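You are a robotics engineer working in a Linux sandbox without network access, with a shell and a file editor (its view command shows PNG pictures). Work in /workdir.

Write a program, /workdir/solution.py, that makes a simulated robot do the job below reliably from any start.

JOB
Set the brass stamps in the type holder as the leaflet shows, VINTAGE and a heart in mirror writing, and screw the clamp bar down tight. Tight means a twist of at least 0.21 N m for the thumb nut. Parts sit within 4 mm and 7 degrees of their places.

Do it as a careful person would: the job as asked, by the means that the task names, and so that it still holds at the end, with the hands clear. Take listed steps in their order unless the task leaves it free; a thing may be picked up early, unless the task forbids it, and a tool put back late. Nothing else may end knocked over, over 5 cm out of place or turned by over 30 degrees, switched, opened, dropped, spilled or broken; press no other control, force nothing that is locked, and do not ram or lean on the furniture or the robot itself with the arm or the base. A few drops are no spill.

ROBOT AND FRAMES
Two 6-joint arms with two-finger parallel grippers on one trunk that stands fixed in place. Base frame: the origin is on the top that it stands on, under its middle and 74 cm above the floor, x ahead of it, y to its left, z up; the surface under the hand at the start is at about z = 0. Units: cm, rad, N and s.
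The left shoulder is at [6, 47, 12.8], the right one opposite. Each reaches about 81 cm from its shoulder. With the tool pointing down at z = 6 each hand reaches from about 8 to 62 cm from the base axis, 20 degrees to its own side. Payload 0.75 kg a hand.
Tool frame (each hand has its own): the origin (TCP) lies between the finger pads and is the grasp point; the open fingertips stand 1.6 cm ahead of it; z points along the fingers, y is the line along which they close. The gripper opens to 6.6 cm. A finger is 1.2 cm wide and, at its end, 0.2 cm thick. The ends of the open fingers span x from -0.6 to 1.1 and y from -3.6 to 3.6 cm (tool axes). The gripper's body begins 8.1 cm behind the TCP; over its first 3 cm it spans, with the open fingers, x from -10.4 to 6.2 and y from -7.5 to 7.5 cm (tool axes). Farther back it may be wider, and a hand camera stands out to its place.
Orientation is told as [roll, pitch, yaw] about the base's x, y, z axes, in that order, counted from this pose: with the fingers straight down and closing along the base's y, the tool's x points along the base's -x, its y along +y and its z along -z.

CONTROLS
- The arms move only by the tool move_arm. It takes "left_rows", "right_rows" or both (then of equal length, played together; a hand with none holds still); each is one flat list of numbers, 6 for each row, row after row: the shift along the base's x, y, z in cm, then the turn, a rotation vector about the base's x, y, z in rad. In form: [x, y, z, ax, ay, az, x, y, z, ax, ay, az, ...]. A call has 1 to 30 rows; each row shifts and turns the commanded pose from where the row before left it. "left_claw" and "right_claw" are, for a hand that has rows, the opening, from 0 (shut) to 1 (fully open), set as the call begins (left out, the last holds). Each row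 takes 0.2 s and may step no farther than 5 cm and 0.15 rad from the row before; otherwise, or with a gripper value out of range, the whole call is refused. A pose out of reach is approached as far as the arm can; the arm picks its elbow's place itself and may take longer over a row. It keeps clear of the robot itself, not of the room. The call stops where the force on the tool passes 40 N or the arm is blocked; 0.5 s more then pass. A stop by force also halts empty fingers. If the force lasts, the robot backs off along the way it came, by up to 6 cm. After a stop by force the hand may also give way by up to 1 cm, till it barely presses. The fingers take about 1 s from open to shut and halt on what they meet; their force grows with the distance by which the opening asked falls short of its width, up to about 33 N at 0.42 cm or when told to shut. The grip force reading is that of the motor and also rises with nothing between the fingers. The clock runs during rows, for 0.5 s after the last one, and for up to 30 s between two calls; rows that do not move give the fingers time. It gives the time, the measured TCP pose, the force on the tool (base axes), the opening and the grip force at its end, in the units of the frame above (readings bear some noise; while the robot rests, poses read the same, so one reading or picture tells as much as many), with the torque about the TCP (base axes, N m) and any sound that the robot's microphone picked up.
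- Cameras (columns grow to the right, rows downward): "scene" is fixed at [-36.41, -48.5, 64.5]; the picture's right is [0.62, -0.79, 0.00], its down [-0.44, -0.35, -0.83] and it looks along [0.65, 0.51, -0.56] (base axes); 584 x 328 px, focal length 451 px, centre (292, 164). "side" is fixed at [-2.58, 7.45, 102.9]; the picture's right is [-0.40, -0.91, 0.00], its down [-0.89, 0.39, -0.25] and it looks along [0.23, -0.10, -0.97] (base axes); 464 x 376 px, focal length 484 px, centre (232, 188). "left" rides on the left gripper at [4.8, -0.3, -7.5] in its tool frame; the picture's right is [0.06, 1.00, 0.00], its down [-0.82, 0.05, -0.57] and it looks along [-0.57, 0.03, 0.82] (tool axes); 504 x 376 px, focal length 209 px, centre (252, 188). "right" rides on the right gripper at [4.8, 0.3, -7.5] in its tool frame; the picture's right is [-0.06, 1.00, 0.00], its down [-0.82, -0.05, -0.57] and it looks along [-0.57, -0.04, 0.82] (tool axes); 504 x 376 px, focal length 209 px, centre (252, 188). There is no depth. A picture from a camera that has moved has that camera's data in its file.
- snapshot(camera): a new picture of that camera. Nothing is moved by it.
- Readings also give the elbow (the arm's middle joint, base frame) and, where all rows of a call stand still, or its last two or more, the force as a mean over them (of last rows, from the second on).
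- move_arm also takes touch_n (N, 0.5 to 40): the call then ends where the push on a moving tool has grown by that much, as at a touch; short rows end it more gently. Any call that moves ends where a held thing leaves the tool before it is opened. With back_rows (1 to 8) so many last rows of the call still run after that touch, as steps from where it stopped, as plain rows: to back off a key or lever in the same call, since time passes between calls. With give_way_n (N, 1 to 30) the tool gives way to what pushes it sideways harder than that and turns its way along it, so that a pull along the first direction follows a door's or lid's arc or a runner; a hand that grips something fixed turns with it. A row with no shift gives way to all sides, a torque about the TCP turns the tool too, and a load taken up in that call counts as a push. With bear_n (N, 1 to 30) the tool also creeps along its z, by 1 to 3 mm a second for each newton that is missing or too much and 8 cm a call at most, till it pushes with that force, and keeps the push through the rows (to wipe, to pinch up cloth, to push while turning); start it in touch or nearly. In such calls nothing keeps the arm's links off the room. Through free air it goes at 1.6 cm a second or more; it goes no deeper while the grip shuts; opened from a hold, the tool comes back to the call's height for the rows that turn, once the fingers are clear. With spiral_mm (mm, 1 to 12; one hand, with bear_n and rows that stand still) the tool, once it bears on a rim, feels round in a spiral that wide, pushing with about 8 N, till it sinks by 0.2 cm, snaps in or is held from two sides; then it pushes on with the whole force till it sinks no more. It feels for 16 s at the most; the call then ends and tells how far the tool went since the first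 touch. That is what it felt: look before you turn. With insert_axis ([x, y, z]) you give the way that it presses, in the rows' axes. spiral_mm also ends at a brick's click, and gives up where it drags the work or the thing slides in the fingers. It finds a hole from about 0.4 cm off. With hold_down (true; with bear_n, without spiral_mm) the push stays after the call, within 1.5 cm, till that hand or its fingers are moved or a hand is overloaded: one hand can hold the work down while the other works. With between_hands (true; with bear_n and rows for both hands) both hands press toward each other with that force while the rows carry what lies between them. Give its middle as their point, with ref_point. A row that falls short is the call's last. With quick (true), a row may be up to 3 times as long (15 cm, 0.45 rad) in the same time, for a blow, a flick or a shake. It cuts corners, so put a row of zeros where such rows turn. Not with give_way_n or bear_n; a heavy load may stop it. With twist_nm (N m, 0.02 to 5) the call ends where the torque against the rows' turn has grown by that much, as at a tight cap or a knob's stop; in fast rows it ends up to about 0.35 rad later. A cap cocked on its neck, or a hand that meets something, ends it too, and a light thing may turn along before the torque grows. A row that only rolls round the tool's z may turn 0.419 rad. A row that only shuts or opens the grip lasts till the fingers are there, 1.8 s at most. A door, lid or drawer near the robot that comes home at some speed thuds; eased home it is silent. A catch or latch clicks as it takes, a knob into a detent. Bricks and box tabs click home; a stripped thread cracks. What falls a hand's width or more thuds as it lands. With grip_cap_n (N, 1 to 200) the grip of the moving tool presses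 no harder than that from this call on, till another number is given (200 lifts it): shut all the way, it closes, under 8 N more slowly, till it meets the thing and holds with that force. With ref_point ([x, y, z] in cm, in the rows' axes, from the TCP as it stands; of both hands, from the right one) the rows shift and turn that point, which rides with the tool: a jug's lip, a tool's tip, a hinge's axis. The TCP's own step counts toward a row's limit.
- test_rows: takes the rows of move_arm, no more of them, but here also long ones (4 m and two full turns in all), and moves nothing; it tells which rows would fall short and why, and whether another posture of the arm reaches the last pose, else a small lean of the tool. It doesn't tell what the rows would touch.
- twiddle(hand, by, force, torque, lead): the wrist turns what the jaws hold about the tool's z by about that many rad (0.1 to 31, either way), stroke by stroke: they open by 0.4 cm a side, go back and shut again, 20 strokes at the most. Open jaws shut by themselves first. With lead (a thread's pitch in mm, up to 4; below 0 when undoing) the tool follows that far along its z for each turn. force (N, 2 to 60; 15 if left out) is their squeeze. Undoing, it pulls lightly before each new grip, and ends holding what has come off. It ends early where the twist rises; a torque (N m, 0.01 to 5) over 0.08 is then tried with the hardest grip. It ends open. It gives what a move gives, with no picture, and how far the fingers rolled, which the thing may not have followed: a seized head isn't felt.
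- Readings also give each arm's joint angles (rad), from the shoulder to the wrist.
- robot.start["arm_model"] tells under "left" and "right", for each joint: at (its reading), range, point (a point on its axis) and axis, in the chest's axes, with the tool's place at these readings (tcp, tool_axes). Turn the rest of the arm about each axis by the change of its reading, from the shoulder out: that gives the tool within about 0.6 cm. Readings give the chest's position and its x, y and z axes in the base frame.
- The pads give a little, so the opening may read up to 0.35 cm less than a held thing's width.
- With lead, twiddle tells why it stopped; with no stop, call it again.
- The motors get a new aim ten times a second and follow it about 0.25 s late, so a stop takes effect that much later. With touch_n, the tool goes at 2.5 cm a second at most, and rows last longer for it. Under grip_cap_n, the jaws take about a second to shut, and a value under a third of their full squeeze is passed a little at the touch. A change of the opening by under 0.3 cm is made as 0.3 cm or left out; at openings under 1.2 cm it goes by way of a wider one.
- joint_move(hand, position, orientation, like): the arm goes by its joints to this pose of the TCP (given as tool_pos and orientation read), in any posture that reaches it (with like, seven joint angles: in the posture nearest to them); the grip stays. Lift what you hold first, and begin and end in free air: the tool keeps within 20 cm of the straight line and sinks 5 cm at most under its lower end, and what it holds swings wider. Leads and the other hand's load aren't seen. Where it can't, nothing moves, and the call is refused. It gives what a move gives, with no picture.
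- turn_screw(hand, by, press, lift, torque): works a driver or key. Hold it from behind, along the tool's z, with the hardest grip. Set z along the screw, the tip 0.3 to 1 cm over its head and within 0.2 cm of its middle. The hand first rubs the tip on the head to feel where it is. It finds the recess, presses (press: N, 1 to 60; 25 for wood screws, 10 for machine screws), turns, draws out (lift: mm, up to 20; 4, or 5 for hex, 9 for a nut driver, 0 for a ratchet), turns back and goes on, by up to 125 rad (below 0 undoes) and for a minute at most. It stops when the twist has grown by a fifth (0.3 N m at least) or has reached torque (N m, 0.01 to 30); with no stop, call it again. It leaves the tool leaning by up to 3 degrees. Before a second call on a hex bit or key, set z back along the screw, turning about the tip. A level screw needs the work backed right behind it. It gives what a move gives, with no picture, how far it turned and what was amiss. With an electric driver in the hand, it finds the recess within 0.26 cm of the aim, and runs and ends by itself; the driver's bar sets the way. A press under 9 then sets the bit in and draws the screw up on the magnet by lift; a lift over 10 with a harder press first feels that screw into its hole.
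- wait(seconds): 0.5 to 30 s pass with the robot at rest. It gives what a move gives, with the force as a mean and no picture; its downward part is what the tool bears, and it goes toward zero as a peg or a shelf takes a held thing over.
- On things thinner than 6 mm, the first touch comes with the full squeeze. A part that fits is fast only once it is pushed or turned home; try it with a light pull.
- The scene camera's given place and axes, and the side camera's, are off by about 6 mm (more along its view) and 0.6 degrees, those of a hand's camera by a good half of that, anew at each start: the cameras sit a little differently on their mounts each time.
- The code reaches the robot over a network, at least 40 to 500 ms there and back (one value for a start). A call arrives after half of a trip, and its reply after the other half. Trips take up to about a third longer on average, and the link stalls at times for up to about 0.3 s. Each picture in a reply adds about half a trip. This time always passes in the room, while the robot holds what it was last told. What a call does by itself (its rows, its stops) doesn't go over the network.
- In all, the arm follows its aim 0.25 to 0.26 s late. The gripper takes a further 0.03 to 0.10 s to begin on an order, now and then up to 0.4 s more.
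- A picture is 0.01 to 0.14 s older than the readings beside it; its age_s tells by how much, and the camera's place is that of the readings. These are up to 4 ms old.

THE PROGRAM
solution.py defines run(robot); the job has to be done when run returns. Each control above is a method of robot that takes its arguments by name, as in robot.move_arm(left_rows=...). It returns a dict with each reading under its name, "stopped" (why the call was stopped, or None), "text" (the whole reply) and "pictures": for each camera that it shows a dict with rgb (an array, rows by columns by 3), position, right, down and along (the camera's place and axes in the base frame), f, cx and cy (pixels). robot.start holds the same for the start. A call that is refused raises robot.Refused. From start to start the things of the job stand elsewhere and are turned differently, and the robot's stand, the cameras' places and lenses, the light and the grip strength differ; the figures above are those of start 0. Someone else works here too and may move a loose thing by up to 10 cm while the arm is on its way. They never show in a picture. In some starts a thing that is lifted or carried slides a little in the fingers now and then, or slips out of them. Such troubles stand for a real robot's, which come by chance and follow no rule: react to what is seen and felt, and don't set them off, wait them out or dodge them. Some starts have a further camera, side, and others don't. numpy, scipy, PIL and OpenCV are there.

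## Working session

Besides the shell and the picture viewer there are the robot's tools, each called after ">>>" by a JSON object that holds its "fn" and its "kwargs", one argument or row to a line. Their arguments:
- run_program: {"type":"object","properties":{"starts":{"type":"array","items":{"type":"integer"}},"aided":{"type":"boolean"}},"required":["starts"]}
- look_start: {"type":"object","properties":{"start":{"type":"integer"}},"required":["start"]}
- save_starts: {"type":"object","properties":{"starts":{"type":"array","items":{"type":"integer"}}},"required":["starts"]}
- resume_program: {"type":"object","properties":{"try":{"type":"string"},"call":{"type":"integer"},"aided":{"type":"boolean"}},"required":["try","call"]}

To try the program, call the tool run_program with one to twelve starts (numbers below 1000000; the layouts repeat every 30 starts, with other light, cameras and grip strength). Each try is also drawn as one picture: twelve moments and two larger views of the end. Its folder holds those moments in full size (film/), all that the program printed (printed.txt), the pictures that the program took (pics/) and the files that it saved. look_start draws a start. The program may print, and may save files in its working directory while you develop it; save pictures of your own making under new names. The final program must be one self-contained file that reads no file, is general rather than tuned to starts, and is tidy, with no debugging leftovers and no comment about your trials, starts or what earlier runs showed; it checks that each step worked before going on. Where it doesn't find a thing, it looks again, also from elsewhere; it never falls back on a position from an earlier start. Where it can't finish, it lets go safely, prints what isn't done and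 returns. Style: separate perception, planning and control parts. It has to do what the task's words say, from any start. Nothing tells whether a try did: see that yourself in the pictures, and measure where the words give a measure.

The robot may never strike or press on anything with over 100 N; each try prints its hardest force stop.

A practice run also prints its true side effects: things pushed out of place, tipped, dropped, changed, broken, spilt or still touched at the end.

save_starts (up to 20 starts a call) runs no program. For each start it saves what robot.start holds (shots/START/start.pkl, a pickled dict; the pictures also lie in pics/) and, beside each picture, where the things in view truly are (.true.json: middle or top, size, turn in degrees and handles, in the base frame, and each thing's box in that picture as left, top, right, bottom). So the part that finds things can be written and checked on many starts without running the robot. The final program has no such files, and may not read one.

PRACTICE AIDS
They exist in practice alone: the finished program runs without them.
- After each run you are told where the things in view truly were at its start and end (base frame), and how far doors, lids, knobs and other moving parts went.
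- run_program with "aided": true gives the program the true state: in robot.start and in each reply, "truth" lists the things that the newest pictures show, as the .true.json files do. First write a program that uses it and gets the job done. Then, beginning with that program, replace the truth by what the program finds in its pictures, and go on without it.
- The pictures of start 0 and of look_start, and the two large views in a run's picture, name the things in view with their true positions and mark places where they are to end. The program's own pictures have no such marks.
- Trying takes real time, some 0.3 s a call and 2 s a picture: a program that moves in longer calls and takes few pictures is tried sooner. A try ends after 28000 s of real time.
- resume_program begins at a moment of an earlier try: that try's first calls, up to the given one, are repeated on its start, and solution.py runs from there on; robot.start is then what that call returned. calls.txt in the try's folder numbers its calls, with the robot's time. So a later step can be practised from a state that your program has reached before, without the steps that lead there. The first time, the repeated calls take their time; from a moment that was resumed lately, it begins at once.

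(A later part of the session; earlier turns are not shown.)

>>> {"fn": "run_program", "kwargs": {
  "starts": [522,523,524,525,526,527,528,529,530,531,532,533]
}}

```text
start 522: the program ran to its end; ended at 965 s after 542 calls; force stops 0; side effects: none; picture: runs/047_start522/film.png
truly, at the start (base frame, cm): type holder middle [21.7, 9.1, 2.6], turned -95.0 degrees; letter v stamp middle [41.1, -15.9, 2.3], turned -164.0 degrees; letter i stamp middle [14.2, -22.3, 1.2], turned 177.0 degrees; letter n stamp middle [28.8, -26.6, 2.3], turned -148.0 degrees; letter t stamp middle [32.6, -9.8, 2.3], turned -18.0 degrees; letter a stamp middle [15.5, -27.7, 2.3], turned 95.0 degrees; letter g stamp middle [35.8, -21.1, 2.3], turned 68.0 degrees; letter e stamp middle [21.5, -36.0, 0.8], turned 169.0 degrees; heart stamp middle [40.6, -8.6, 2.3], turned 164.0 degrees; blue clamp bar middle [37.0, 19.5, 1.6], turned -86.0 degrees; thumb nut middle [29.9, 25.9, 1.7], turned 171.0 degrees; letter h stamp middle [37.5, 9.0, 2.3], turned -90.0 degrees; letter l stamp middle [37.5, -14.5, 2.3], turned -94.0 degrees; type board middle [29.0, -3.0, 0.6], turned -90.0 degrees; leaflet middle [53.5, -3.0, 13.3], turned -90.0 degrees
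truly, at the end (base frame, cm): type holder middle [21.7, 9.1, 2.6], turned -95.0 degrees; letter v stamp middle [20.6, -4.8, 3.7], turned -95.0 degrees; letter i stamp middle [20.7, -3.2, 3.7], turned 85.0 degrees; letter n stamp middle [20.8, -1.7, 3.7], turned -95.0 degrees; letter t stamp middle [20.9, 0.0, 3.7], turned -95.0 degrees; letter a stamp middle [21.1, 2.0, 3.7], turned -95.0 degrees; letter g stamp middle [21.3, 4.2, 3.7], turned -95.0 degrees; letter e stamp middle [21.5, 6.1, 3.7], turned -95.0 degrees; heart stamp middle [21.7, 8.1, 3.7], turned -95.0 degrees; blue clamp bar middle [22.1, 13.1, 3.0], turned -95.0 degrees; thumb nut middle [22.2, 14.6, 4.1], turned 36.0 degrees; letter l stamp middle [37.5, -14.5, 2.3], turned -94.0 degrees; letter h stamp middle [37.5, 9.0, 2.3], turned -90.0 degrees
Done: the line is set and the clamp is tight.

start 523: the program ran to its end; ended at 925 s after 525 calls; force stops 0; side effects: none; picture: runs/047_start523/film.png
truly, at the start (base frame, cm): type holder middle [26.0, 5.5, 2.6], turned -90.0 degrees; letter v stamp middle [39.2, -3.0, 2.3], turned 99.0 degrees; letter i stamp middle [19.4, -8.4, 2.3], turned 80.0 degrees; letter n stamp middle [23.0, -13.9, 2.3], turned 17.0 degrees; letter t stamp middle [38.6, 19.6, 2.3], turned -67.0 degrees; letter a stamp middle [23.0, -27.5, 2.3], turned 134.0 degrees; letter g stamp middle [39.8, -14.7, 2.3], turned -118.0 degrees; letter e stamp middle [16.4, -12.9, 2.3], turned 54.0 degrees; heart stamp middle [33.4, -9.0, 2.3], turned -161.0 degrees; blue clamp bar middle [44.0, 28.9, 1.4], turned -23.0 degrees; thumb nut middle [22.4, 26.6, 1.7], turned 177.0 degrees; letter l stamp middle [37.5, -9.5, 2.3], turned -94.0 degrees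; letter h stamp middle [37.5, 14.0, 2.3], turned -90.0 degrees; type board middle [29.0, 2.0, 0.6], turned -90.0 degrees; leaflet middle [53.8, 2.3, 13.3], turned -90.0 degrees
truly, at the end (base frame, cm): type holder middle [26.1, 5.5, 2.6], turned -90.0 degrees; letter v stamp middle [26.1, -8.5, 3.7], turned -90.0 degrees; letter i stamp middle [26.0, -6.9, 3.7], turned -90.0 degrees; letter n stamp middle [26.0, -5.4, 3.7], turned -90.0 degrees; letter t stamp middle [26.1, -3.6, 3.7], turned -90.0 degrees; letter a stamp middle [26.1, -1.7, 3.7], turned -90.0 degrees; letter g stamp middle [26.1, 0.5, 3.7], turned -90.0 degrees; letter e stamp middle [26.1, 2.5, 3.7], turned -90.0 degrees; heart stamp middle [26.1, 4.5, 3.7], turned -90.0 degrees; blue clamp bar middle [26.1, 9.6, 3.0], turned -90.0 degrees; thumb nut middle [26.2, 10.9, 4.1], turned 84.0 degrees; letter h stamp middle [37.5, 14.0, 2.3], turned -90.0 degrees; letter l stamp middle [37.5, -9.5, 2.3], turned -94.0 degrees
Done: the line is set and the clamp is tight.

start 524: the program ran to its end; ended at 733 s after 448 calls; force stops 0; side effects: none; picture: runs/047_start524/film.png
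truly, at the start (base frame, cm): type holder middle [21.0, 0.5, 2.6], turned -90.0 degrees; letter v stamp middle [28.3, -18.0, 2.3], turned -149.0 degrees; letter i stamp middle [23.2, -25.5, 2.3], turned -131.0 degrees; letter n stamp middle [20.5, -21.5, 2.3], turned -29.0 degrees; letter t stamp middle [32.5, -19.7, 2.3], turned 141.0 degrees; letter a stamp middle [18.8, -27.1, 2.3], turned -89.0 degrees; letter g stamp middle [28.0, -8.3, 2.3], turned 80.0 degrees; letter e stamp middle [37.3, -32.6, 2.3], turned -33.0 degrees; heart stamp middle [33.6, 0.1, 2.3], turned -108.0 degrees; blue clamp bar middle [12.8, 3.2, 1.6], turned -15.0 degrees; thumb nut middle [16.2, 22.4, 1.7], turned 100.0 degrees; letter h stamp middle [32.5, 9.0, 2.3], turned -90.0 degrees; letter l stamp middle [32.5, -14.5, 2.3], turned -94.0 degrees; leaflet middle [49.2, -2.3, 13.3], turned -90.0 degrees; type board middle [24.0, -3.0, 0.6], turned -90.0 degrees
truly, at the end (base frame, cm): type holder middle [21.0, 0.6, 2.6], turned -90.0 degrees; letter v stamp middle [20.9, -13.4, 3.7], turned -90.0 degrees; letter i stamp middle [20.9, -11.8, 3.7], turned 90.0 degrees; letter n stamp middle [20.9, -10.3, 3.7], turned 90.0 degrees; letter t stamp middle [21.0, -8.5, 3.7], turned -90.0 degrees; letter a stamp middle [21.0, -6.6, 3.7], turned -90.0 degrees; letter g stamp middle [21.0, -4.3, 3.7], turned -90.0 degrees; letter e stamp middle [21.0, -2.4, 3.7], turned -90.0 degrees; heart stamp middle [21.0, -0.4, 3.7], turned -90.0 degrees; blue clamp bar middle [21.0, 4.6, 3.0], turned -90.0 degrees; thumb nut middle [21.0, 6.1, 4.1], turned -10.0 degrees; letter l stamp middle [32.5, -14.5, 2.3], turned -94.0 degrees; leaflet middle [34.9, 84.0, 13.3], turned -90.0 degrees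; letter h stamp middle [32.5, 9.0, 2.3], turned -90.0 degrees
Done: the line is set and the clamp is tight.

start 525: the program ran to its end; ended at 1055 s after 630 calls; force stops 0; side effects: none; picture: runs/047_start525/film.png
truly, at the start (base frame, cm): type holder middle [21.0, 5.5, 2.6], turned -90.0 degrees; letter v stamp middle [35.3, 8.2, 2.3], turned 104.0 degrees; letter i stamp middle [37.6, -21.5, 2.3], turned -62.0 degrees; letter n stamp middle [24.6, -14.0, 2.3], turned 130.0 degrees; letter t stamp middle [31.1, 18.7, 2.3], turned 25.0 degrees; letter a stamp middle [29.0, -31.7, 1.1], turned 164.0 degrees; letter g stamp middle [28.4, 10.4, 2.3], turned -14.0 degrees; letter e stamp middle [15.1, -2.0, 2.3], turned -83.0 degrees; heart stamp middle [36.0, 2.0, 2.3], turned -109.0 degrees; blue clamp bar middle [32.7, 30.1, 1.6], turned -111.0 degrees; thumb nut middle [14.3, 16.8, 1.7], turned -62.0 degrees; letter l stamp middle [32.5, -9.5, 2.3], turned -94.0 degrees; type board middle [24.0, 2.0, 0.6], turned -90.0 degrees; leaflet middle [48.5, 2.0, 13.3], turned -90.0 degrees; letter h stamp middle [32.5, 14.0, 2.3], turned -90.0 degrees
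truly, at the end (base frame, cm): type holder middle [21.1, 5.5, 2.6], turned -90.0 degrees; letter v stamp middle [21.0, -8.5, 3.7], turned -90.0 degrees; letter i stamp middle [21.0, -6.9, 3.7], turned 90.0 degrees; letter n stamp middle [21.0, -5.4, 3.7], turned -90.0 degrees; letter t stamp middle [21.1, -3.6, 3.7], turned -90.0 degrees; letter a stamp middle [21.0, -1.7, 3.7], turned -90.0 degrees; letter g stamp middle [21.1, 0.5, 3.7], turned -90.0 degrees; letter e stamp middle [21.1, 2.5, 3.7], turned -90.0 degrees; heart stamp middle [21.0, 4.5, 3.7], turned -90.0 degrees; blue clamp bar middle [21.0, 9.5, 3.0], turned -90.0 degrees; thumb nut middle [21.1, 11.0, 4.1], turned 70.0 degrees; letter h stamp middle [32.5, 14.0, 2.3], turned -90.0 degrees; letter l stamp middle [32.5, -9.5, 2.3], turned -94.0 degrees
Setback: the right arm was stopped: stopped in row 14 (right hand): the held thing left the tool; the commanded pose is now the measured one
Done: the line is set and the clamp is tight.

start 526: the program ran to its end; ended at 839 s after 534 calls; force stops 0; side effects: none; picture: runs/047_start526/film.png
truly, at the start (base frame, cm): type holder middle [31.0, 0.5, 2.6], turned -90.0 degrees; letter v stamp middle [46.1, -7.2, 2.3], turned -107.0 degrees; letter i stamp middle [22.4, -25.2, 2.3], turned -139.0 degrees; letter n stamp middle [29.7, -19.0, 2.3], turned 70.0 degrees; letter t stamp middle [41.9, -0.5, 2.3], turned -13.0 degrees; letter a stamp middle [44.4, -30.3, 2.3], turned 31.0 degrees; letter g stamp middle [38.2, -18.5, 2.3], turned -62.0 degrees; letter e stamp middle [24.8, -4.3, 2.3], turned 26.0 degrees; heart stamp middle [41.4, 18.9, 2.3], turned 148.0 degrees; blue clamp bar middle [23.1, 9.4,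 1.6], turned -123.0 degrees; thumb nut middle [31.9, 21.3, 1.7], turned 51.0 degrees; letter l stamp middle [42.5, -14.5, 2.3], turned -94.0 degrees; letter h stamp middle [42.5, 9.0, 2.3], turned -90.0 degrees; type board middle [34.0, -3.0, 0.6], turned -90.0 degrees; leaflet middle [59.0, -1.1, 13.3], turned -91.0 degrees
truly, at the end (base frame, cm): type holder middle [31.0, 0.5, 2.6], turned -90.0 degrees; letter v stamp middle [30.9, -13.5, 3.7], turned -90.0 degrees; letter i stamp middle [30.9, -11.9, 3.7], turned 90.0 degrees; letter n stamp middle [30.9, -10.3, 3.7], turned -90.0 degrees; letter t stamp middle [31.0, -8.6, 3.7], turned -90.0 degrees; letter a stamp middle [30.9, -6.6, 3.7], turned -90.0 degrees; letter g stamp middle [30.9, -4.4, 3.7], turned -90.0 degrees; letter e stamp middle [30.9, -2.5, 3.7], turned -90.0 degrees; heart stamp middle [31.0, -0.4, 3.7], turned -90.0 degrees; blue clamp bar middle [31.0, 4.6, 3.0], turned -90.0 degrees; thumb nut middle [31.0, 6.0, 4.1], turned -75.0 degrees; letter l stamp middle [42.5, -14.5, 2.3], turned -94.0 degrees; leaflet middle [44.9, 84.0, 13.3], turned -90.0 degrees; letter h stamp middle [42.5, 9.0, 2.3], turned -90.0 degrees
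Setback: the right arm was stopped: stopped in row 5 (right hand): the held thing left the tool; the commanded pose is now the measured one
Done: the line is set and the clamp is tight.

start 527: the program ran to its end; ended at 1052 s after 503 calls; force stops 0; side effects: none; picture: runs/047_start527/film.png
truly, at the start (base frame, cm): type holder middle [18.6, 6.3, 2.6], turned -88.0 degrees; letter v stamp middle [28.8, 8.0, 2.3], turned -94.0 degrees; letter i stamp middle [35.4, -27.3, 2.3], turned 147.0 degrees; letter n stamp middle [15.5, -13.8, 2.3], turned -87.0 degrees; letter t stamp middle [36.2, -8.0, 2.3], turned 6.0 degrees; letter a stamp middle [27.1, -4.6, 2.3], turned 142.0 degrees; letter g stamp middle [32.6, -18.5, 2.3], turned 79.0 degrees; letter e stamp middle [11.8, -1.7, 2.3], turned -180.0 degrees; heart stamp middle [36.1, 7.1, 2.3], turned -21.0 degrees; blue clamp bar middle [26.0, 32.7, 1.6], turned 173.0 degrees; thumb nut middle [32.1, 26.0, 1.7], turned -46.0 degrees; letter l stamp middle [32.5, -9.5, 2.3], turned -94.0 degrees; letter h stamp middle [32.5, 14.0, 2.3], turned -90.0 degrees; leaflet middle [49.1, 0.0, 13.3], turned -91.0 degrees; type board middle [24.0, 2.0, 0.6], turned -90.0 degrees
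truly, at the end (base frame, cm): type holder middle [18.7, 6.3, 2.6], turned -88.0 degrees; letter v stamp middle [19.2, -7.7, 3.7], turned -88.0 degrees; letter i stamp middle [19.1, -6.1, 3.7], turned 92.0 degrees; letter n stamp middle [19.1, -4.6, 3.7], turned 92.0 degrees; letter t stamp middle [19.0, -2.8, 3.7], turned -88.0 degrees; letter a stamp middle [18.9, -0.9, 3.7], turned -88.0 degrees; letter g stamp middle [18.9, 1.3, 3.7], turned -88.0 degrees; letter e stamp middle [18.8, 3.3, 3.7], turned -88.0 degrees; heart stamp middle [18.7, 5.3, 3.7], turned -88.0 degrees; blue clamp bar middle [18.5, 10.3, 3.0], turned -88.0 degrees; thumb nut middle [18.5, 11.7, 4.1], turned 168.0 degrees; letter h stamp middle [32.5, 14.0, 2.3], turned -90.0 degrees; letter l stamp middle [32.5, -9.5, 2.3], turned -94.0 degrees
Done: the line is set and the clamp is tight.

start 528: the program ran to its end; ended at 878 s after 511 calls; force stops 0; side effects: none; picture: runs/047_start528/film.png
truly, at the start (base frame, cm): type holder middle [25.0, 1.3, 2.6], turned -119.0 degrees; letter v stamp middle [39.0, 4.8, 2.3], turned 21.0 degrees; letter i stamp middle [22.2, -19.9, 2.3], turned 16.0 degrees; letter n stamp middle [30.9, -27.2, 2.3], turned 168.0 degrees; letter t stamp middle [43.8, 3.1, 2.3], turned -174.0 degrees; letter a stamp middle [41.4, -27.0, 2.3], turned -63.0 degrees; letter g stamp middle [43.1, -19.0, 2.3], turned 118.0 degrees; letter e stamp middle [36.7, -20.7, 2.3], turned -78.0 degrees; heart stamp middle [38.3, -3.1, 2.3], turned 80.0 degrees; blue clamp bar middle [30.5, 31.9, 1.6], turned 42.0 degrees; thumb nut middle [31.5, 24.4, 1.7], turned -117.0 degrees; letter h stamp middle [39.7, 14.6, 2.3], turned -90.0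 degrees; type board middle [31.2, 2.7, 0.6], turned -90.0 degrees; letter l stamp middle [39.6, -8.9, 2.3], turned -95.0 degrees; leaflet middle [57.4, 2.1, 13.3], turned -90.0 degrees
truly, at the end (base frame, cm): type holder middle [24.9, 1.4, 2.6], turned -118.0 degrees; letter v stamp middle [18.4, -10.9, 3.7], turned -118.0 degrees; letter i stamp middle [19.1, -9.5, 3.7], turned 62.0 degrees; letter n stamp middle [19.8, -8.1, 3.7], turned -118.0 degrees; letter t stamp middle [20.7, -6.6, 3.7], turned -118.0 degrees; letter a stamp middle [21.6, -4.9, 3.7], turned -118.0 degrees; letter g stamp middle [22.6, -2.9, 3.7], turned -118.0 degrees; letter e stamp middle [23.6, -1.2, 3.7], turned -118.0 degrees; heart stamp middle [24.5, 0.6, 3.7], turned -118.0 degrees; blue clamp bar middle [26.9, 5.0, 3.0], turned -119.0 degrees; thumb nut middle [27.5, 6.3, 4.1], turned 73.0 degrees; letter h stamp middle [39.8, 14.6, 2.3], turned -90.0 degrees; letter l stamp middle [39.6, -8.9, 2.3], turned -95.0 degrees
Setback: the left arm was stopped: stopped in row 5 (left hand): the held thing left the tool; the commanded pose is now the measured one
Done: the line is set and the clamp is tight.

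start 529: the program ran to its end; ended at 780 s after 430 calls; force stops 0; side effects: none; picture: runs/047_start529/film.png
truly, at the start (base frame, cm): type holder middle [26.0, 0.5, 2.6], turned -90.0 degrees; letter v stamp middle [37.3, 18.4, 2.3], turned -177.0 degrees; letter i stamp middle [25.0, -22.9, 2.3], turned -54.0 degrees; letter n stamp middle [17.3, 2.9, 2.3], turned -94.0 degrees; letter t stamp middle [38.8, -24.4, 2.3], turned -131.0 degrees; letter a stamp middle [23.2, -30.9, 2.3], turned 13.0 degrees; letter g stamp middle [33.4, -3.8, 2.3], turned 88.0 degrees; letter e stamp middle [32.0, -8.5, 2.3], turned 54.0 degrees; heart stamp middle [37.5, -3.0, 2.3], turned -86.0 degrees; blue clamp bar middle [37.7, 26.7, 1.6], turned 102.0 degrees; thumb nut middle [24.3, 20.8, 1.7], turned 124.0 degrees; letter h stamp middle [37.5, 9.0, 2.3], turned -90.0 degrees; letter l stamp middle [37.5, -14.5, 2.3], turned -94.0 degrees; type board middle [29.0, -3.0, 0.6], turned -90.0 degrees; leaflet middle [53.5, -3.0, 13.3], turned -90.0 degrees
truly, at the end (base frame, cm): type holder middle [26.0, 0.4, 2.6], turned -90.0 degrees; letter v stamp middle [26.0, -13.6, 3.7], turned -90.0 degrees; letter i stamp middle [26.0, -12.0, 3.7], turned 90.0 degrees; letter n stamp middle [26.0, -10.4, 3.7], turned 90.0 degrees; letter t stamp middle [26.0, -8.7, 3.7], turned -90.0 degrees; letter a stamp middle [26.0, -6.7, 3.7], turned -90.0 degrees; letter g stamp middle [26.0, -4.5, 3.7], turned -90.0 degrees; letter e stamp middle [26.0, -2.6, 3.7], turned -90.0 degrees; heart stamp middle [26.0, -0.6, 3.7], turned -90.0 degrees; blue clamp bar middle [26.0, 4.5, 3.0], turned -91.0 degrees; thumb nut middle [26.0, 5.9, 4.1], turned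 12.0 degrees; letter l stamp middle [37.5, -14.5, 2.3], turned -94.0 degrees; leaflet middle [39.9, 84.0, 13.3], turned -90.0 degrees; letter h stamp middle [37.5, 9.0, 2.3], turned -90.0 degrees
Done: the line is set and the clamp is tight.

start 530: the program ran to its end; ended at 1086 s after 570 calls; force stops 0; side effects: none; picture: runs/047_start530/film.png
truly, at the start (base frame, cm): type holder middle [31.0, 0.5, 2.6], turned -90.0 degrees; letter v stamp middle [38.3, 0.8, 2.3], turned 34.0 degrees; letter i stamp middle [45.7, -37.1, 0.6], turned 177.0 degrees; letter n stamp middle [26.8, -22.7, 2.3], turned 72.0 degrees; letter t stamp middle [45.0, -22.9, 2.3], turned 61.0 degrees; letter a stamp middle [33.2, -35.9, 1.1], turned -66.0 degrees; letter g stamp middle [37.6, -15.8, 2.3], turned 60.0 degrees; letter e stamp middle [21.8, -11.1, 2.3], turned -151.0 degrees; heart stamp middle [42.8, -5.8, 2.3], turned 174.0 degrees; blue clamp bar middle [46.2, 28.4, 1.5], turned -56.0 degrees; thumb nut middle [20.8, -1.1, 1.7], turned -73.0 degrees; type board middle [34.0, -3.0, 0.6], turned -90.0 degrees; letter l stamp middle [42.5, -14.5, 2.3], turned -94.0 degrees; letter h stamp middle [42.5, 9.0, 2.3], turned -90.0 degrees; leaflet middle [58.5, -3.0, 13.3], turned -90.0 degrees
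truly, at the end (base frame, cm): type holder middle [31.1, 0.5, 2.6], turned -90.0 degrees; letter v stamp middle [31.0, -13.5, 3.7], turned -90.0 degrees; letter i stamp middle [31.0, -11.9, 3.7], turned -90.0 degrees; letter n stamp middle [31.0, -10.4, 3.7], turned -90.0 degrees; letter t stamp middle [31.0, -8.6, 3.7], turned -90.0 degrees; letter a stamp middle [31.0, -6.7, 3.7], turned -90.0 degrees; letter g stamp middle [31.0, -4.5, 3.7], turned -90.0 degrees; letter e stamp middle [31.1, -2.5, 3.7], turned -90.0 degrees; heart stamp middle [31.0, -0.5, 3.7], turned -90.0 degrees; blue clamp bar middle [31.1, 4.4, 3.0], turned -90.0 degrees; thumb nut middle [31.1, 5.9, 4.1], turned -151.0 degrees; letter l stamp middle [42.5, -14.5, 2.3], turned -94.0 degrees; letter h stamp middle [42.5, 9.0, 2.3], turned -90.0 degrees
Setback: the right arm was stopped: stopped in row 4 (right hand): the held thing left the tool; the commanded pose is now the measured one
Setback: the right arm was stopped: stopped in row 4 (right hand): the held thing left the tool; the commanded pose is now the measured one
Done: the line is set and the clamp is tight.

start 531: the program ran to its end; ended at 943 s after 557 calls; force stops 0; side effects: none; picture: runs/047_start531/film.png
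truly, at the start (base frame, cm): type holder middle [30.5, 6.6, 2.6], turned -89.0 degrees; letter v stamp middle [37.7, -17.6, 2.3], turned 91.0 degrees; letter i stamp middle [24.8, -20.0, 2.3], turned 107.0 degrees; letter n stamp middle [41.7, -20.3, 2.3], turned 53.0 degrees; letter t stamp middle [46.4, -7.8, 2.3], turned -176.0 degrees; letter a stamp middle [24.9, -11.2, 2.3], turned 108.0 degrees; letter g stamp middle [42.0, -2.3, 2.3], turned 35.0 degrees; letter e stamp middle [24.5, -2.8, 2.3], turned -64.0 degrees; heart stamp middle [37.6, -6.9, 2.3], turned 13.0 degrees; blue clamp bar middle [32.7, 30.5, 1.6], turned -68.0 degrees; thumb nut middle [47.7, 32.8, 1.5], turned 90.0 degrees; letter h stamp middle [41.9, 15.2, 2.3], turned -89.0 degrees; type board middle [33.6, 3.1, 0.6], turned -89.0 degrees; letter l stamp middle [42.2, -8.3, 2.3], turned -94.0 degrees; leaflet middle [58.5, 2.0, 13.3], turned -90.0 degrees
truly, at the end (base frame, cm): type holder middle [30.6, 6.5, 2.6], turned -90.0 degrees; letter v stamp middle [30.7, -7.5, 3.7], turned -90.0 degrees; letter i stamp middle [30.7, -5.9, 3.7], turned -90.0 degrees; letter n stamp middle [30.7, -4.4, 3.7], turned -90.0 degrees; letter t stamp middle [30.6, -2.6, 3.7], turned -90.0 degrees; letter a stamp middle [30.7, -0.7, 3.7], turned -90.0 degrees; letter g stamp middle [30.6, 1.5, 3.7], turned -90.0 degrees; letter e stamp middle [30.6, 3.5, 3.7], turned -90.0 degrees; heart stamp middle [30.6, 5.5, 3.7], turned -90.0 degrees; blue clamp bar middle [30.6, 10.6, 3.0], turned -90.0 degrees; thumb nut middle [30.6, 12.0, 4.1], turned -78.0 degrees; letter h stamp middle [42.0, 15.2, 2.3], turned -89.0 degrees; letter l stamp middle [42.2, -8.3, 2.3], turned -94.0 degrees
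Done: the line is set and the clamp is tight.

start 532: the program ran to its end; ended at 1147 s after 630 calls; force stops 0; side effects: none; picture: runs/047_start532/film.png
truly, at the start (base frame, cm): type holder middle [24.3, 1.8, 2.6], turned -90.0 degrees; letter v stamp middle [33.2, 4.4, 2.3], turned -126.0 degrees; letter i stamp middle [17.2, -3.9, 2.3], turned -79.0 degrees; letter n stamp middle [30.9, -24.9, 2.3], turned -107.0 degrees; letter t stamp middle [38.0, 0.8, 2.3], turned 141.0 degrees; letter a stamp middle [17.7, 5.3, 2.3], turned -81.0 degrees; letter g stamp middle [36.0, -23.4, 2.3], turned -117.0 degrees; letter e stamp middle [18.6, -20.2, 2.3], turned 69.0 degrees; heart stamp middle [32.6, -1.2, 2.3], turned -62.0 degrees; blue clamp bar middle [35.4, 20.8, 1.6], turned -86.0 degrees; thumb nut middle [40.1, 24.9, 1.7], turned -81.0 degrees; letter h stamp middle [35.8, 10.3, 2.3], turned -90.0 degrees; letter l stamp middle [35.7, -13.2, 2.3], turned -95.0 degrees; leaflet middle [53.1, -6.1, 13.3], turned -89.0 degrees; type board middle [27.2, -1.7, 0.6], turned -90.0 degrees
truly, at the end (base frame, cm): type holder middle [24.3, 1.9, 2.6], turned -91.0 degrees; letter v stamp middle [24.1, -12.1, 3.7], turned -91.0 degrees; letter i stamp middle [24.1, -10.5, 3.7], turned 89.0 degrees; letter n stamp middle [24.1, -9.0, 3.7], turned 89.0 degrees; letter t stamp middle [24.2, -7.2, 3.7], turned -91.0 degrees; letter a stamp middle [24.2, -5.3, 3.7], turned -91.0 degrees; letter g stamp middle [24.3, -3.1, 3.7], turned -91.0 degrees; letter e stamp middle [24.2, -1.1, 3.7], turned -91.0 degrees; heart stamp middle [24.3, 0.9, 3.7], turned -91.0 degrees; blue clamp bar middle [24.3, 5.9, 3.0], turned -90.0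 degrees; thumb nut middle [24.4, 7.4, 4.1], turned 145.0 degrees; letter l stamp middle [35.6, -13.2, 2.3], turned -95.0 degrees; letter h stamp middle [35.8, 10.3, 2.3], turned -90.0 degrees; leaflet middle [39.9, 84.0, 13.3], turned -90.0 degrees
Setback: N is not where it was
Setback: the right arm was stopped: stopped in row 7 (right hand): the held thing left the tool; the commanded pose is now the measured one
Done: the line is set and the clamp is tight.

start 533: the program ran to its end; ended at 1079 s after 605 calls; force stops 0; side effects: none; picture: runs/047_start533/film.png
truly, at the start (base frame, cm): type holder middle [20.1, -3.2, 2.6], turned 114.0 degrees; letter v stamp middle [35.3, -0.5, 2.3], turned 86.0 degrees; letter i stamp middle [32.2, -27.7, 2.3], turned -15.0 degrees; letter n stamp middle [15.1, -30.4, 2.3], turned 157.0 degrees; letter t stamp middle [32.7, 6.9, 2.3], turned -123.0 degrees; letter a stamp middle [27.7, -41.6, 1.1], turned 12.0 degrees; letter g stamp middle [41.2, -23.8, 2.3], turned 102.0 degrees; letter e stamp middle [19.0, -22.2, 2.3], turned 146.0 degrees; heart stamp middle [34.3, -10.6, 2.3], turned -174.0 degrees; blue clamp bar middle [33.6, 17.8, 1.6], turned -151.0 degrees; thumb nut middle [23.0, 21.4, 1.7], turned 69.0 degrees; letter h stamp middle [37.5, 4.0, 2.3], turned -90.0 degrees; letter l stamp middle [37.5, -19.5, 2.3], turned -94.0 degrees; leaflet middle [54.2, -9.5, 13.3], turned -92.0 degrees; type board middle [29.0, -8.0, 0.6], turned -90.0 degrees
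truly, at the end (base frame, cm): type holder middle [20.2, -3.1, 2.6], turned 113.0 degrees; letter v stamp middle [14.6, 9.8, 3.7], turned 113.0 degrees; letter i stamp middle [15.2, 8.3, 3.7], turned -67.0 degrees; letter n stamp middle [15.9, 6.9, 3.7], turned 113.0 degrees; letter t stamp middle [16.6, 5.3, 3.7], turned 113.0 degrees; letter a stamp middle [17.4, 3.5, 3.7], turned 113.0 degrees; letter g stamp middle [18.2, 1.4, 3.7], turned 113.0 degrees; letter e stamp middle [19.0, -0.3, 3.7], turned 113.0 degrees; heart stamp middle [19.9, -2.3, 3.7], turned 114.0 degrees; blue clamp bar middle [21.8, -6.8, 3.0], turned 113.0 degrees; thumb nut middle [22.3, -8.1, 4.1], turned -35.0 degrees; letter l stamp middle [37.5, -19.5, 2.3], turned -94.0 degrees; leaflet middle [39.9, 79.0, 13.3], turned -90.0 degrees; type board middle [29.0, -8.0, 0.6], turned -90.0 degrees
Done: the line is set and the clamp is tight.
```

```bash
cd /workdir && cmp solution.py tmp/final_v5.py && echo same && wc solution.py && grep -n "open(\|truth\|pickle\|imwrite\|\.save(" solution.py | head
```

```text
same
  2072  12707 104092 solution.py
1014:    def is_open(self, name):
1145:            if score > (least if self.is_open(name) else 0.95) and apart and self.bears(name, frame):
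1186:                for name in HALF if self.is_open(name) and (name == 'bar') == blue and (close or name == 'nut')]
```

>>> {"fn": "run_program", "kwargs": {
  "starts": [534,535,536,537,538,539]
}}

```text
start 534: the program ran to its end; ended at 1046 s after 548 calls; force stops 0; side effects: none; picture: runs/048_start534/film.png
truly, at the start (base frame, cm): type holder middle [26.0, 5.5, 2.6], turned -90.0 degrees; letter v stamp middle [33.0, -4.0, 2.3], turned -29.0 degrees; letter i stamp middle [18.8, -24.0, 2.3], turned 21.0 degrees; letter n stamp middle [19.5, -14.3, 2.3], turned 151.0 degrees; letter t stamp middle [40.1, -16.8, 2.3], turned 130.0 degrees; letter a stamp middle [26.3, -27.8, 2.3], turned -154.0 degrees; letter g stamp middle [33.8, -11.9, 2.3], turned 84.0 degrees; letter e stamp middle [23.8, -22.4, 2.3], turned 76.0 degrees; heart stamp middle [39.5, 3.8, 2.3], turned 3.0 degrees; blue clamp bar middle [26.6, 32.6, 1.6], turned 9.0 degrees; thumb nut middle [26.4, 27.6, 1.7], turned -5.0 degrees; letter l stamp middle [37.5, -9.5, 2.3], turned -94.0 degrees; letter h stamp middle [37.5, 14.0, 2.3], turned -90.0 degrees; leaflet middle [54.1, 3.7, 13.3], turned -91.0 degrees; type board middle [29.0, 2.0, 0.6], turned -90.0 degrees
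truly, at the end (base frame, cm): type holder middle [26.0, 5.6, 2.6], turned -90.0 degrees; letter v stamp middle [25.9, -8.4, 3.7], turned -90.0 degrees; letter i stamp middle [25.9, -6.8, 3.7], turned -90.0 degrees; letter n stamp middle [25.9, -5.3, 3.7], turned -90.0 degrees; letter t stamp middle [25.9, -3.5, 3.7], turned -90.0 degrees; letter a stamp middle [26.0, -1.6, 3.7], turned -90.0 degrees; letter g stamp middle [26.0, 0.6, 3.7], turned -90.0 degrees; letter e stamp middle [26.0, 2.6, 3.7], turned -90.0 degrees; heart stamp middle [26.0, 4.6, 3.7], turned -90.0 degrees; blue clamp bar middle [26.0, 9.5, 3.0], turned -90.0 degrees; thumb nut middle [26.0, 11.1, 4.1], turned 49.0 degrees; letter h stamp middle [37.5, 14.0, 2.3], turned -90.0 degrees; letter l stamp middle [37.5, -9.5, 2.3], turned -94.0 degrees
Done: the line is set and the clamp is tight.

start 535: the program ran to its end; ended at 1099 s after 594 calls; force stops 0; side effects: none; picture: runs/048_start535/film.png
truly, at the start (base frame, cm): type holder middle [31.0, 10.5, 2.6], turned -90.0 degrees; letter v stamp middle [45.2, 12.7, 2.3], turned -10.0 degrees; letter i stamp middle [23.9, -6.9, 2.3], turned -61.0 degrees; letter n stamp middle [25.9, -23.2, 2.3], turned 165.0 degrees; letter t stamp middle [46.2, 23.4, 2.3], turned 94.0 degrees; letter a stamp middle [20.8, -0.5, 2.3], turned 45.0 degrees; letter g stamp middle [38.4, 13.3, 2.3], turned 46.0 degrees; letter e stamp middle [22.9, 8.0, 2.3], turned 77.0 degrees; heart stamp middle [38.1, -4.5, 2.3], turned 28.0 degrees; blue clamp bar middle [44.8, 37.1, 1.6], turned 82.0 degrees; thumb nut middle [42.2, 30.0, 1.7], turned -80.0 degrees; letter l stamp middle [42.5, -4.5, 2.3], turned -94.0 degrees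; type board middle [34.0, 7.0, 0.6], turned -90.0 degrees; leaflet middle [59.0, 6.8, 13.3], turned -91.0 degrees; letter h stamp middle [42.5, 19.0, 2.3], turned -90.0 degrees
truly, at the end (base frame, cm): type holder middle [31.0, 10.5, 2.6], turned -90.0 degrees; letter v stamp middle [31.0, -3.5, 3.7], turned -90.0 degrees; letter i stamp middle [31.0, -1.9, 3.7], turned 90.0 degrees; letter n stamp middle [31.0, -0.4, 3.7], turned 90.0 degrees; letter t stamp middle [31.0, 1.4, 3.7], turned -90.0 degrees; letter a stamp middle [31.0, 3.3, 3.7], turned -90.0 degrees; letter g stamp middle [31.0, 5.5, 3.7], turned -90.0 degrees; letter e stamp middle [31.0, 7.5, 3.7], turned -90.0 degrees; heart stamp middle [31.1, 9.5, 3.7], turned -90.0 degrees; blue clamp bar middle [31.1, 14.4, 3.0], turned -90.0 degrees; thumb nut middle [31.1, 16.0, 4.1], turned 144.0 degrees; letter h stamp middle [42.5, 19.0, 2.3], turned -90.0 degrees; type board middle [34.0, 7.0, 0.6], turned -90.0 degrees
Setback: the right arm was stopped: stopped in row 4 (right hand): the held thing left the tool; the commanded pose is now the measured one
Setback: the right arm was stopped: stopped in row 5 (right hand): the held thing left the tool; the commanded pose is now the measured one
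Done: the line is set and the clamp is tight.

start 536: the program ran to its end; ended at 1001 s after 526 calls; force stops 0; side effects: none; picture: runs/048_start536/film.png
truly, at the start (base frame, cm): type holder middle [21.0, 0.5, 2.6], turned -90.0 degrees; letter v stamp middle [28.4, -14.8, 2.3], turned 53.0 degrees; letter i stamp middle [14.7, -11.8, 2.3], turned 15.0 degrees; letter n stamp middle [27.5, -10.2, 2.3], turned -114.0 degrees; letter t stamp middle [33.6, 3.1, 2.3], turned -93.0 degrees; letter a stamp middle [14.2, -31.6, 2.3], turned -23.0 degrees; letter g stamp middle [33.5, -21.8, 2.3], turned 60.0 degrees; letter e stamp middle [38.9, -31.2, 1.2], turned -176.0 degrees; heart stamp middle [28.7, -21.9, 2.3], turned 17.0 degrees; blue clamp bar middle [31.2, 22.5, 1.6], turned -105.0 degrees; thumb nut middle [24.9, 25.9, 1.7], turned -102.0 degrees; leaflet middle [49.0, -1.6, 13.3], turned -91.0 degrees; letter h stamp middle [32.5, 9.0, 2.3], turned -90.0 degrees; type board middle [24.0, -3.0, 0.6], turned -90.0 degrees; letter l stamp middle [32.5, -14.5, 2.3], turned -94.0 degrees
truly, at the end (base frame, cm): type holder middle [21.0, 0.6, 2.6], turned -90.0 degrees; letter v stamp middle [20.9, -13.4, 3.7], turned -90.0 degrees; letter i stamp middle [21.0, -11.8, 3.7], turned -90.0 degrees; letter n stamp middle [20.9, -10.3, 3.7], turned 90.0 degrees; letter t stamp middle [21.0, -8.5, 3.7], turned -90.0 degrees; letter a stamp middle [21.0, -6.6, 3.7], turned -90.0 degrees; letter g stamp middle [20.9, -4.4, 3.7], turned -90.0 degrees; letter e stamp middle [21.0, -2.4, 3.7], turned -90.0 degrees; heart stamp middle [21.0, -0.4, 3.7], turned -90.0 degrees; blue clamp bar middle [21.0, 4.6, 3.0], turned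 -90.0 degrees; thumb nut middle [21.0, 6.1, 4.1], turned 109.0 degrees; letter l stamp middle [32.5, -14.5, 2.3], turned -94.0 degrees; leaflet middle [34.9, 84.0, 13.3], turned -90.0 degrees; letter h stamp middle [32.5, 9.0, 2.3], turned -90.0 degrees
Setback: the right arm was stopped: stopped in row 4 (right hand): the held thing left the tool; the commanded pose is now the measured one
Done: the line is set and the clamp is tight.

start 537: the program ran to its end; ended at 1054 s after 591 calls; force stops 0; side effects: none; picture: runs/048_start537/film.png
truly, at the start (base frame, cm): type holder middle [17.0, -15.3, 2.6], turned 88.0 degrees; letter v stamp middle [36.3, 3.6, 2.3], turned -176.0 degrees; letter i stamp middle [28.3, -18.5, 2.3], turned -157.0 degrees; letter n stamp middle [38.0, -21.1, 2.3], turned -136.0 degrees; letter t stamp middle [40.6, -4.7, 2.3], turned 47.0 degrees; letter a stamp middle [16.6, 4.4, 2.3], turned 69.0 degrees; letter g stamp middle [33.1, -15.7, 2.3], turned -47.0 degrees; letter e stamp middle [26.9, -25.2, 2.3], turned -84.0 degrees; heart stamp middle [32.5, 22.8, 2.3], turned -64.0 degrees; blue clamp bar middle [34.5, 29.8, 1.6], turned -133.0 degrees; thumb nut middle [28.7, 8.0, 1.7], turned -147.0 degrees; letter h stamp middle [37.5, 14.0, 2.3], turned -90.0 degrees; letter l stamp middle [37.5, -9.5, 2.3], turned -94.0 degrees; type board middle [29.0, 2.0, 0.6], turned -90.0 degrees; leaflet middle [54.0, 0.5, 13.3], turned -89.0 degrees
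truly, at the end (base frame, cm): type holder middle [17.1, -15.3, 2.6], turned 88.0 degrees; letter v stamp middle [17.6, -1.3, 3.7], turned 88.0 degrees; letter i stamp middle [17.6, -2.9, 3.7], turned -92.0 degrees; letter n stamp middle [17.5, -4.5, 3.7], turned -92.0 degrees; letter t stamp middle [17.4, -6.2, 3.7], turned 88.0 degrees; letter a stamp middle [17.3, -8.2, 3.7], turned 88.0 degrees; letter g stamp middle [17.2, -10.4, 3.7], turned 88.0 degrees; letter e stamp middle [17.2, -12.3, 3.7], turned 88.0 degrees; heart stamp middle [17.1, -14.3, 3.7], turned 88.0 degrees; blue clamp bar middle [16.9, -19.4, 3.0], turned 88.0 degrees; thumb nut middle [16.8, -20.8, 4.1], turned 110.0 degrees; letter h stamp middle [37.5, 14.0, 2.3], turned -90.0 degrees; letter l stamp middle [37.5, -9.5, 2.3], turned -94.0 degrees
Setback: not found: A
Done: the line is set and the clamp is tight.

start 538: the program ran to its end; ended at 1192 s after 595 calls; force stops 0; side effects: none; picture: runs/048_start538/film.png
truly, at the start (base frame, cm): type holder middle [21.0, 0.5, 2.6], turned -90.0 degrees; letter v stamp middle [36.1, 1.2, 2.3], turned 115.0 degrees; letter i stamp middle [12.0, -25.4, 2.3], turned -127.0 degrees; letter n stamp middle [11.9, -8.2, 2.3], turned -156.0 degrees; letter t stamp middle [36.3, -12.8, 2.3], turned -176.0 degrees; letter a stamp middle [23.5, -19.6, 2.3], turned 82.0 degrees; letter g stamp middle [28.1, -10.8, 2.3], turned -105.0 degrees; letter e stamp middle [34.4, -33.0, 2.3], turned 85.0 degrees; heart stamp middle [33.1, -20.9, 2.3], turned -15.0 degrees; blue clamp bar middle [33.8, 25.4, 1.6], turned 100.0 degrees; thumb nut middle [14.8, 8.7, 1.7], turned -6.0 degrees; letter l stamp middle [32.5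, -14.5, 2.3], turned -94.0 degrees; leaflet middle [49.3, -4.4, 13.3], turned -88.0 degrees; leaflet middle [34.9, 84.0, 13.3], turned -90.0 degrees
truly, at the end (base frame, cm): type holder middle [21.0, 0.4, 2.6], turned -90.0 degrees; letter v stamp middle [21.0, -13.5, 3.7], turned -90.0 degrees; letter i stamp middle [21.0, -11.9, 3.7], turned 90.0 degrees; letter n stamp middle [21.0, -10.4, 3.7], turned -90.0 degrees; letter t stamp middle [21.1, -8.6, 3.7], turned -90.0 degrees; letter a stamp middle [21.0, -6.7, 3.7], turned -90.0 degrees; letter g stamp middle [21.0, -4.5, 3.7], turned -90.0 degrees; letter e stamp middle [21.1, -2.6, 3.7], turned -90.0 degrees; heart stamp middle [21.0, -0.5, 3.7], turned -90.0 degrees; blue clamp bar middle [21.0, 4.4, 3.0], turned -90.0 degrees; thumb nut middle [21.0, 5.9, 4.1], turned -104.0 degrees; letter l stamp middle [32.5, -14.5, 2.3], turned -94.0 degrees; leaflet middle [34.9, 84.0, 13.3], turned -90.0 degrees; letter h stamp middle [32.6, 9.0, 2.3], turned -90.0 degrees
Setback: not found: T
Setback: the right arm was stopped: stopped in row 8 (right hand): the held thing left the tool; the commanded pose is now the measured one
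Done: the line is set and the clamp is tight.

start 539: the program ran to its end; ended at 856 s after 538 calls; force stops 0; side effects: none; picture: runs/048_start539/film.png
truly, at the start (base frame, cm): type holder middle [26.0, 5.5, 2.6], turned -90.0 degrees; letter v stamp middle [33.0, 4.5, 2.3], turned 14.0 degrees; letter i stamp middle [32.2, -27.4, 2.3], turned 10.0 degrees; letter n stamp middle [31.8, -18.8, 2.3], turned 145.0 degrees; letter t stamp middle [37.9, 9.0, 2.3], turned 83.0 degrees; letter a stamp middle [15.5, -10.8, 2.3], turned -113.0 degrees; letter g stamp middle [37.7, -16.2, 2.3], turned -1.0 degrees; letter e stamp middle [19.5, -6.2, 2.3], turned 101.0 degrees; heart stamp middle [37.4, -4.3, 2.3], turned 72.0 degrees; blue clamp bar middle [26.1, 33.6, 1.4], turned 13.0 degrees; thumb nut middle [43.7, 31.8, 1.4], turned -114.0 degrees; letter h stamp middle [37.5, 14.0, 2.3], turned -90.0 degrees; letter l stamp middle [37.5, -9.5, 2.3], turned -94.0 degrees; type board middle [29.0, 2.0, 0.6], turned -90.0 degrees; leaflet middle [53.5, 2.0, 13.3], turned -90.0 degrees
truly, at the end (base frame, cm): type holder middle [26.0, 5.5, 2.6], turned -90.0 degrees; letter v stamp middle [25.9, -8.5, 3.7], turned -90.0 degrees; letter i stamp middle [26.0, -6.9, 3.7], turned -90.0 degrees; letter n stamp middle [25.9, -5.4, 3.7], turned 90.0 degrees; letter t stamp middle [25.9, -3.6, 3.7], turned -90.0 degrees; letter a stamp middle [26.0, -1.7, 3.7], turned -90.0 degrees; letter g stamp middle [26.0, 0.6, 3.7], turned -90.0 degrees; letter e stamp middle [25.9, 2.5, 3.7], turned -90.0 degrees; heart stamp middle [26.0, 4.5, 3.7], turned -90.0 degrees; blue clamp bar middle [26.0, 9.5, 3.0], turned -90.0 degrees; thumb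 nut middle [26.0, 11.0, 4.1], turned -153.0 degrees; letter h stamp middle [37.5, 14.0, 2.3], turned -90.0 degrees; letter l stamp middle [37.5, -9.5, 2.3], turned -94.0 degrees
Setback: not found: nut
Done: the line is set and the clamp is tight.
```

```bash
cd /workdir && ls runs/048_start538 && for s in 534 535 536 537 538 539; do echo "== $s"; cat runs/048_start$s/printed.txt | cut -c1-200; grep -n -i "twiddle" runs/048_start$s/calls.txt | cut -c1-300 | tail -4; done; tail -25 runs/048_start538/calls.txt | cut -c1-330
```

```text
calls.txt
film
film.png
pics
printed.txt
solution.py
== 534
Done: the line is set and the clamp is tight.
== 535
Setback: the right arm was stopped: stopped in row 4 (right hand): the held thing left the tool; the commanded pose is now the measured one
Setback: the right arm was stopped: stopped in row 5 (right hand): the held thing left the tool; the commanded pose is now the measured one
Done: the line is set and the clamp is tight.
== 536
Setback: the right arm was stopped: stopped in row 4 (right hand): the held thing left the tool; the commanded pose is now the measured one
Done: the line is set and the clamp is tight.
== 537
Setback: not found: A
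Done: the line is set and the clamp is tight.
== 538
Setback: not found: T
Setback: the right arm was stopped: stopped in row 8 (right hand): the held thing left the tool; the commanded pose is now the measured one
Done: the line is set and the clamp is tight.
== 539
Setback: not found: nut
Done: the line is set and the clamp is tight.
571 1121.8 s move_arm
572 1123.3 s move_arm
573 1124.8 s move_arm
574 1126.3 s move_arm
575 1127.9 s move_arm
576 1129.6 s move_arm
577 1136.3 s move_arm
578 1143.2 s move_arm
579 1143.7 s snapshot
580 1151.0 s move_arm
581 1151.5 s snapshot
582 1153.2 s move_arm
583 1156.6 s move_arm
584 1157.1 s snapshot
585 1162.6 s move_arm
586 1163.1 s snapshot
587 1164.8 s move_arm
588 1171.8 s move_arm
589 1175.2 s move_arm
590 1175.6 s snapshot
591 1182.6 s move_arm
592 1183.0 s snapshot
593 1184.7 s move_arm
594 1186.4 s move_arm
595 1191.5 s move_arm
```

```bash
cd /workdir && grep -n -i "tight\|TWIST\|twiddle" solution.py | head -40
```

```text
57:def twisted(frame, twist, pivot):
58:    """The frame turned by twist[3:] about the pivot and shifted by twist[:3]."""
59:    turn = rot(twist[3:])
60:    return pose(turn @ (frame[:3, 3] - pivot) + pivot + twist[:3], turn @ frame[:3, :3])
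209:            self.command = twisted(self.command, row, self.command[:3, 3])
364:def twist_rows(points, slope, pivot):
389:    prior, twist = np.diag(1 / np.array([0.28, 0.28, 0.4, 0.005, 0.005, 0.005]) ** 2), np.zeros(6)
392:        matrix, vector = prior.copy(), -prior @ twist
394:            view.camera = twisted(built, twist, built[:3, 3])
396:            rows = -twist_rows(points, slope, view.camera[:3, 3])
399:        twist = twist + np.linalg.solve(matrix, vector)
400:    return twisted(built, twist, built[:3, 3])
554:        view.tool, view.holder = twisted(tool, error, pivot), self.frame('holder')
555:        view.camera = view.tool @ twisted(self.mounts[view.hand], np.r_[0, 0, 0, values[6:]], FINGERTIP)
569:            rows[:, 24:] = -twist_rows(points, slope, apply(view.tool, FINGERTIP))
571:            rows[:, self.SLOTS[name]] = twist_rows(points, slope, frame[:3, 3])[:, [0, 1, 5]]
744:    prior, twist, frame = np.diag(np.asarray(spread, float) ** -2), np.zeros(6), start
746:        matrix, vector, close, expected = prior.copy(), -prior @ twist, 0.0, 0
750:            rows = twist_rows(points, slope, frame[:3, 3])
754:        twist = twist + np.linalg.solve(matrix, vector)
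755:        frame = twisted(start, twist, start[:3, 3])
970:            starts = [twisted(self.frame, np.array([x, 0, z, 0, pitch, 0]), FINGERTIP)
977:            self.frame = twisted(self.frame, slide if slid else slide / 2, self.frame[:3, 3])
1356:# For long strokes the nut lies on the wrist's axis. In the middle of the pads it takes more twist.
1661:# Twists in N m. Each time the fingers have slipped on the nut, less margin over TIGHT is asked for.
1662:SNUG, TIGHT = 0.1, 0.21
1663:TWIST_AIMS = TIGHT + np.array([0.08, 0.06, 0.04, 0.03, 0.02, 0.02])
1672:        self.turned, self.tight = 0.0, False
1905:        return self.tight or (self.turned > 0 and np.linalg.norm(miss) < 0.8)
1943:        """Turn the nut in small steps till the twist is high enough, the fingers slip or the stroke ends.
1945:        Returns the highest mean twist of three steps. idle collects the torques read while the nut runs free.
1947:        start, twists, highest = hand.q[5], [0.0, 0.0], 0.0
1948:        while hand.q[5] < high and highest < TWIST_AIMS[0]:
1949:            torque = hand.arm.roll(0.035 if max(twists) > SNUG else 0.12)
1950:            twists.append(torque - np.median(idle))
1951:            highest = max(highest, np.mean(twists[-3:]))
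1952:            if max(twists) > SNUG:
1962:    def tighten(self):
1963:        """Screw the nut down stroke by stroke, feeling for the twist as it nears the bar."""
1980:        limit, aims, twist = self.turned + 45, list(TWIST_AIMS), 0.0
```

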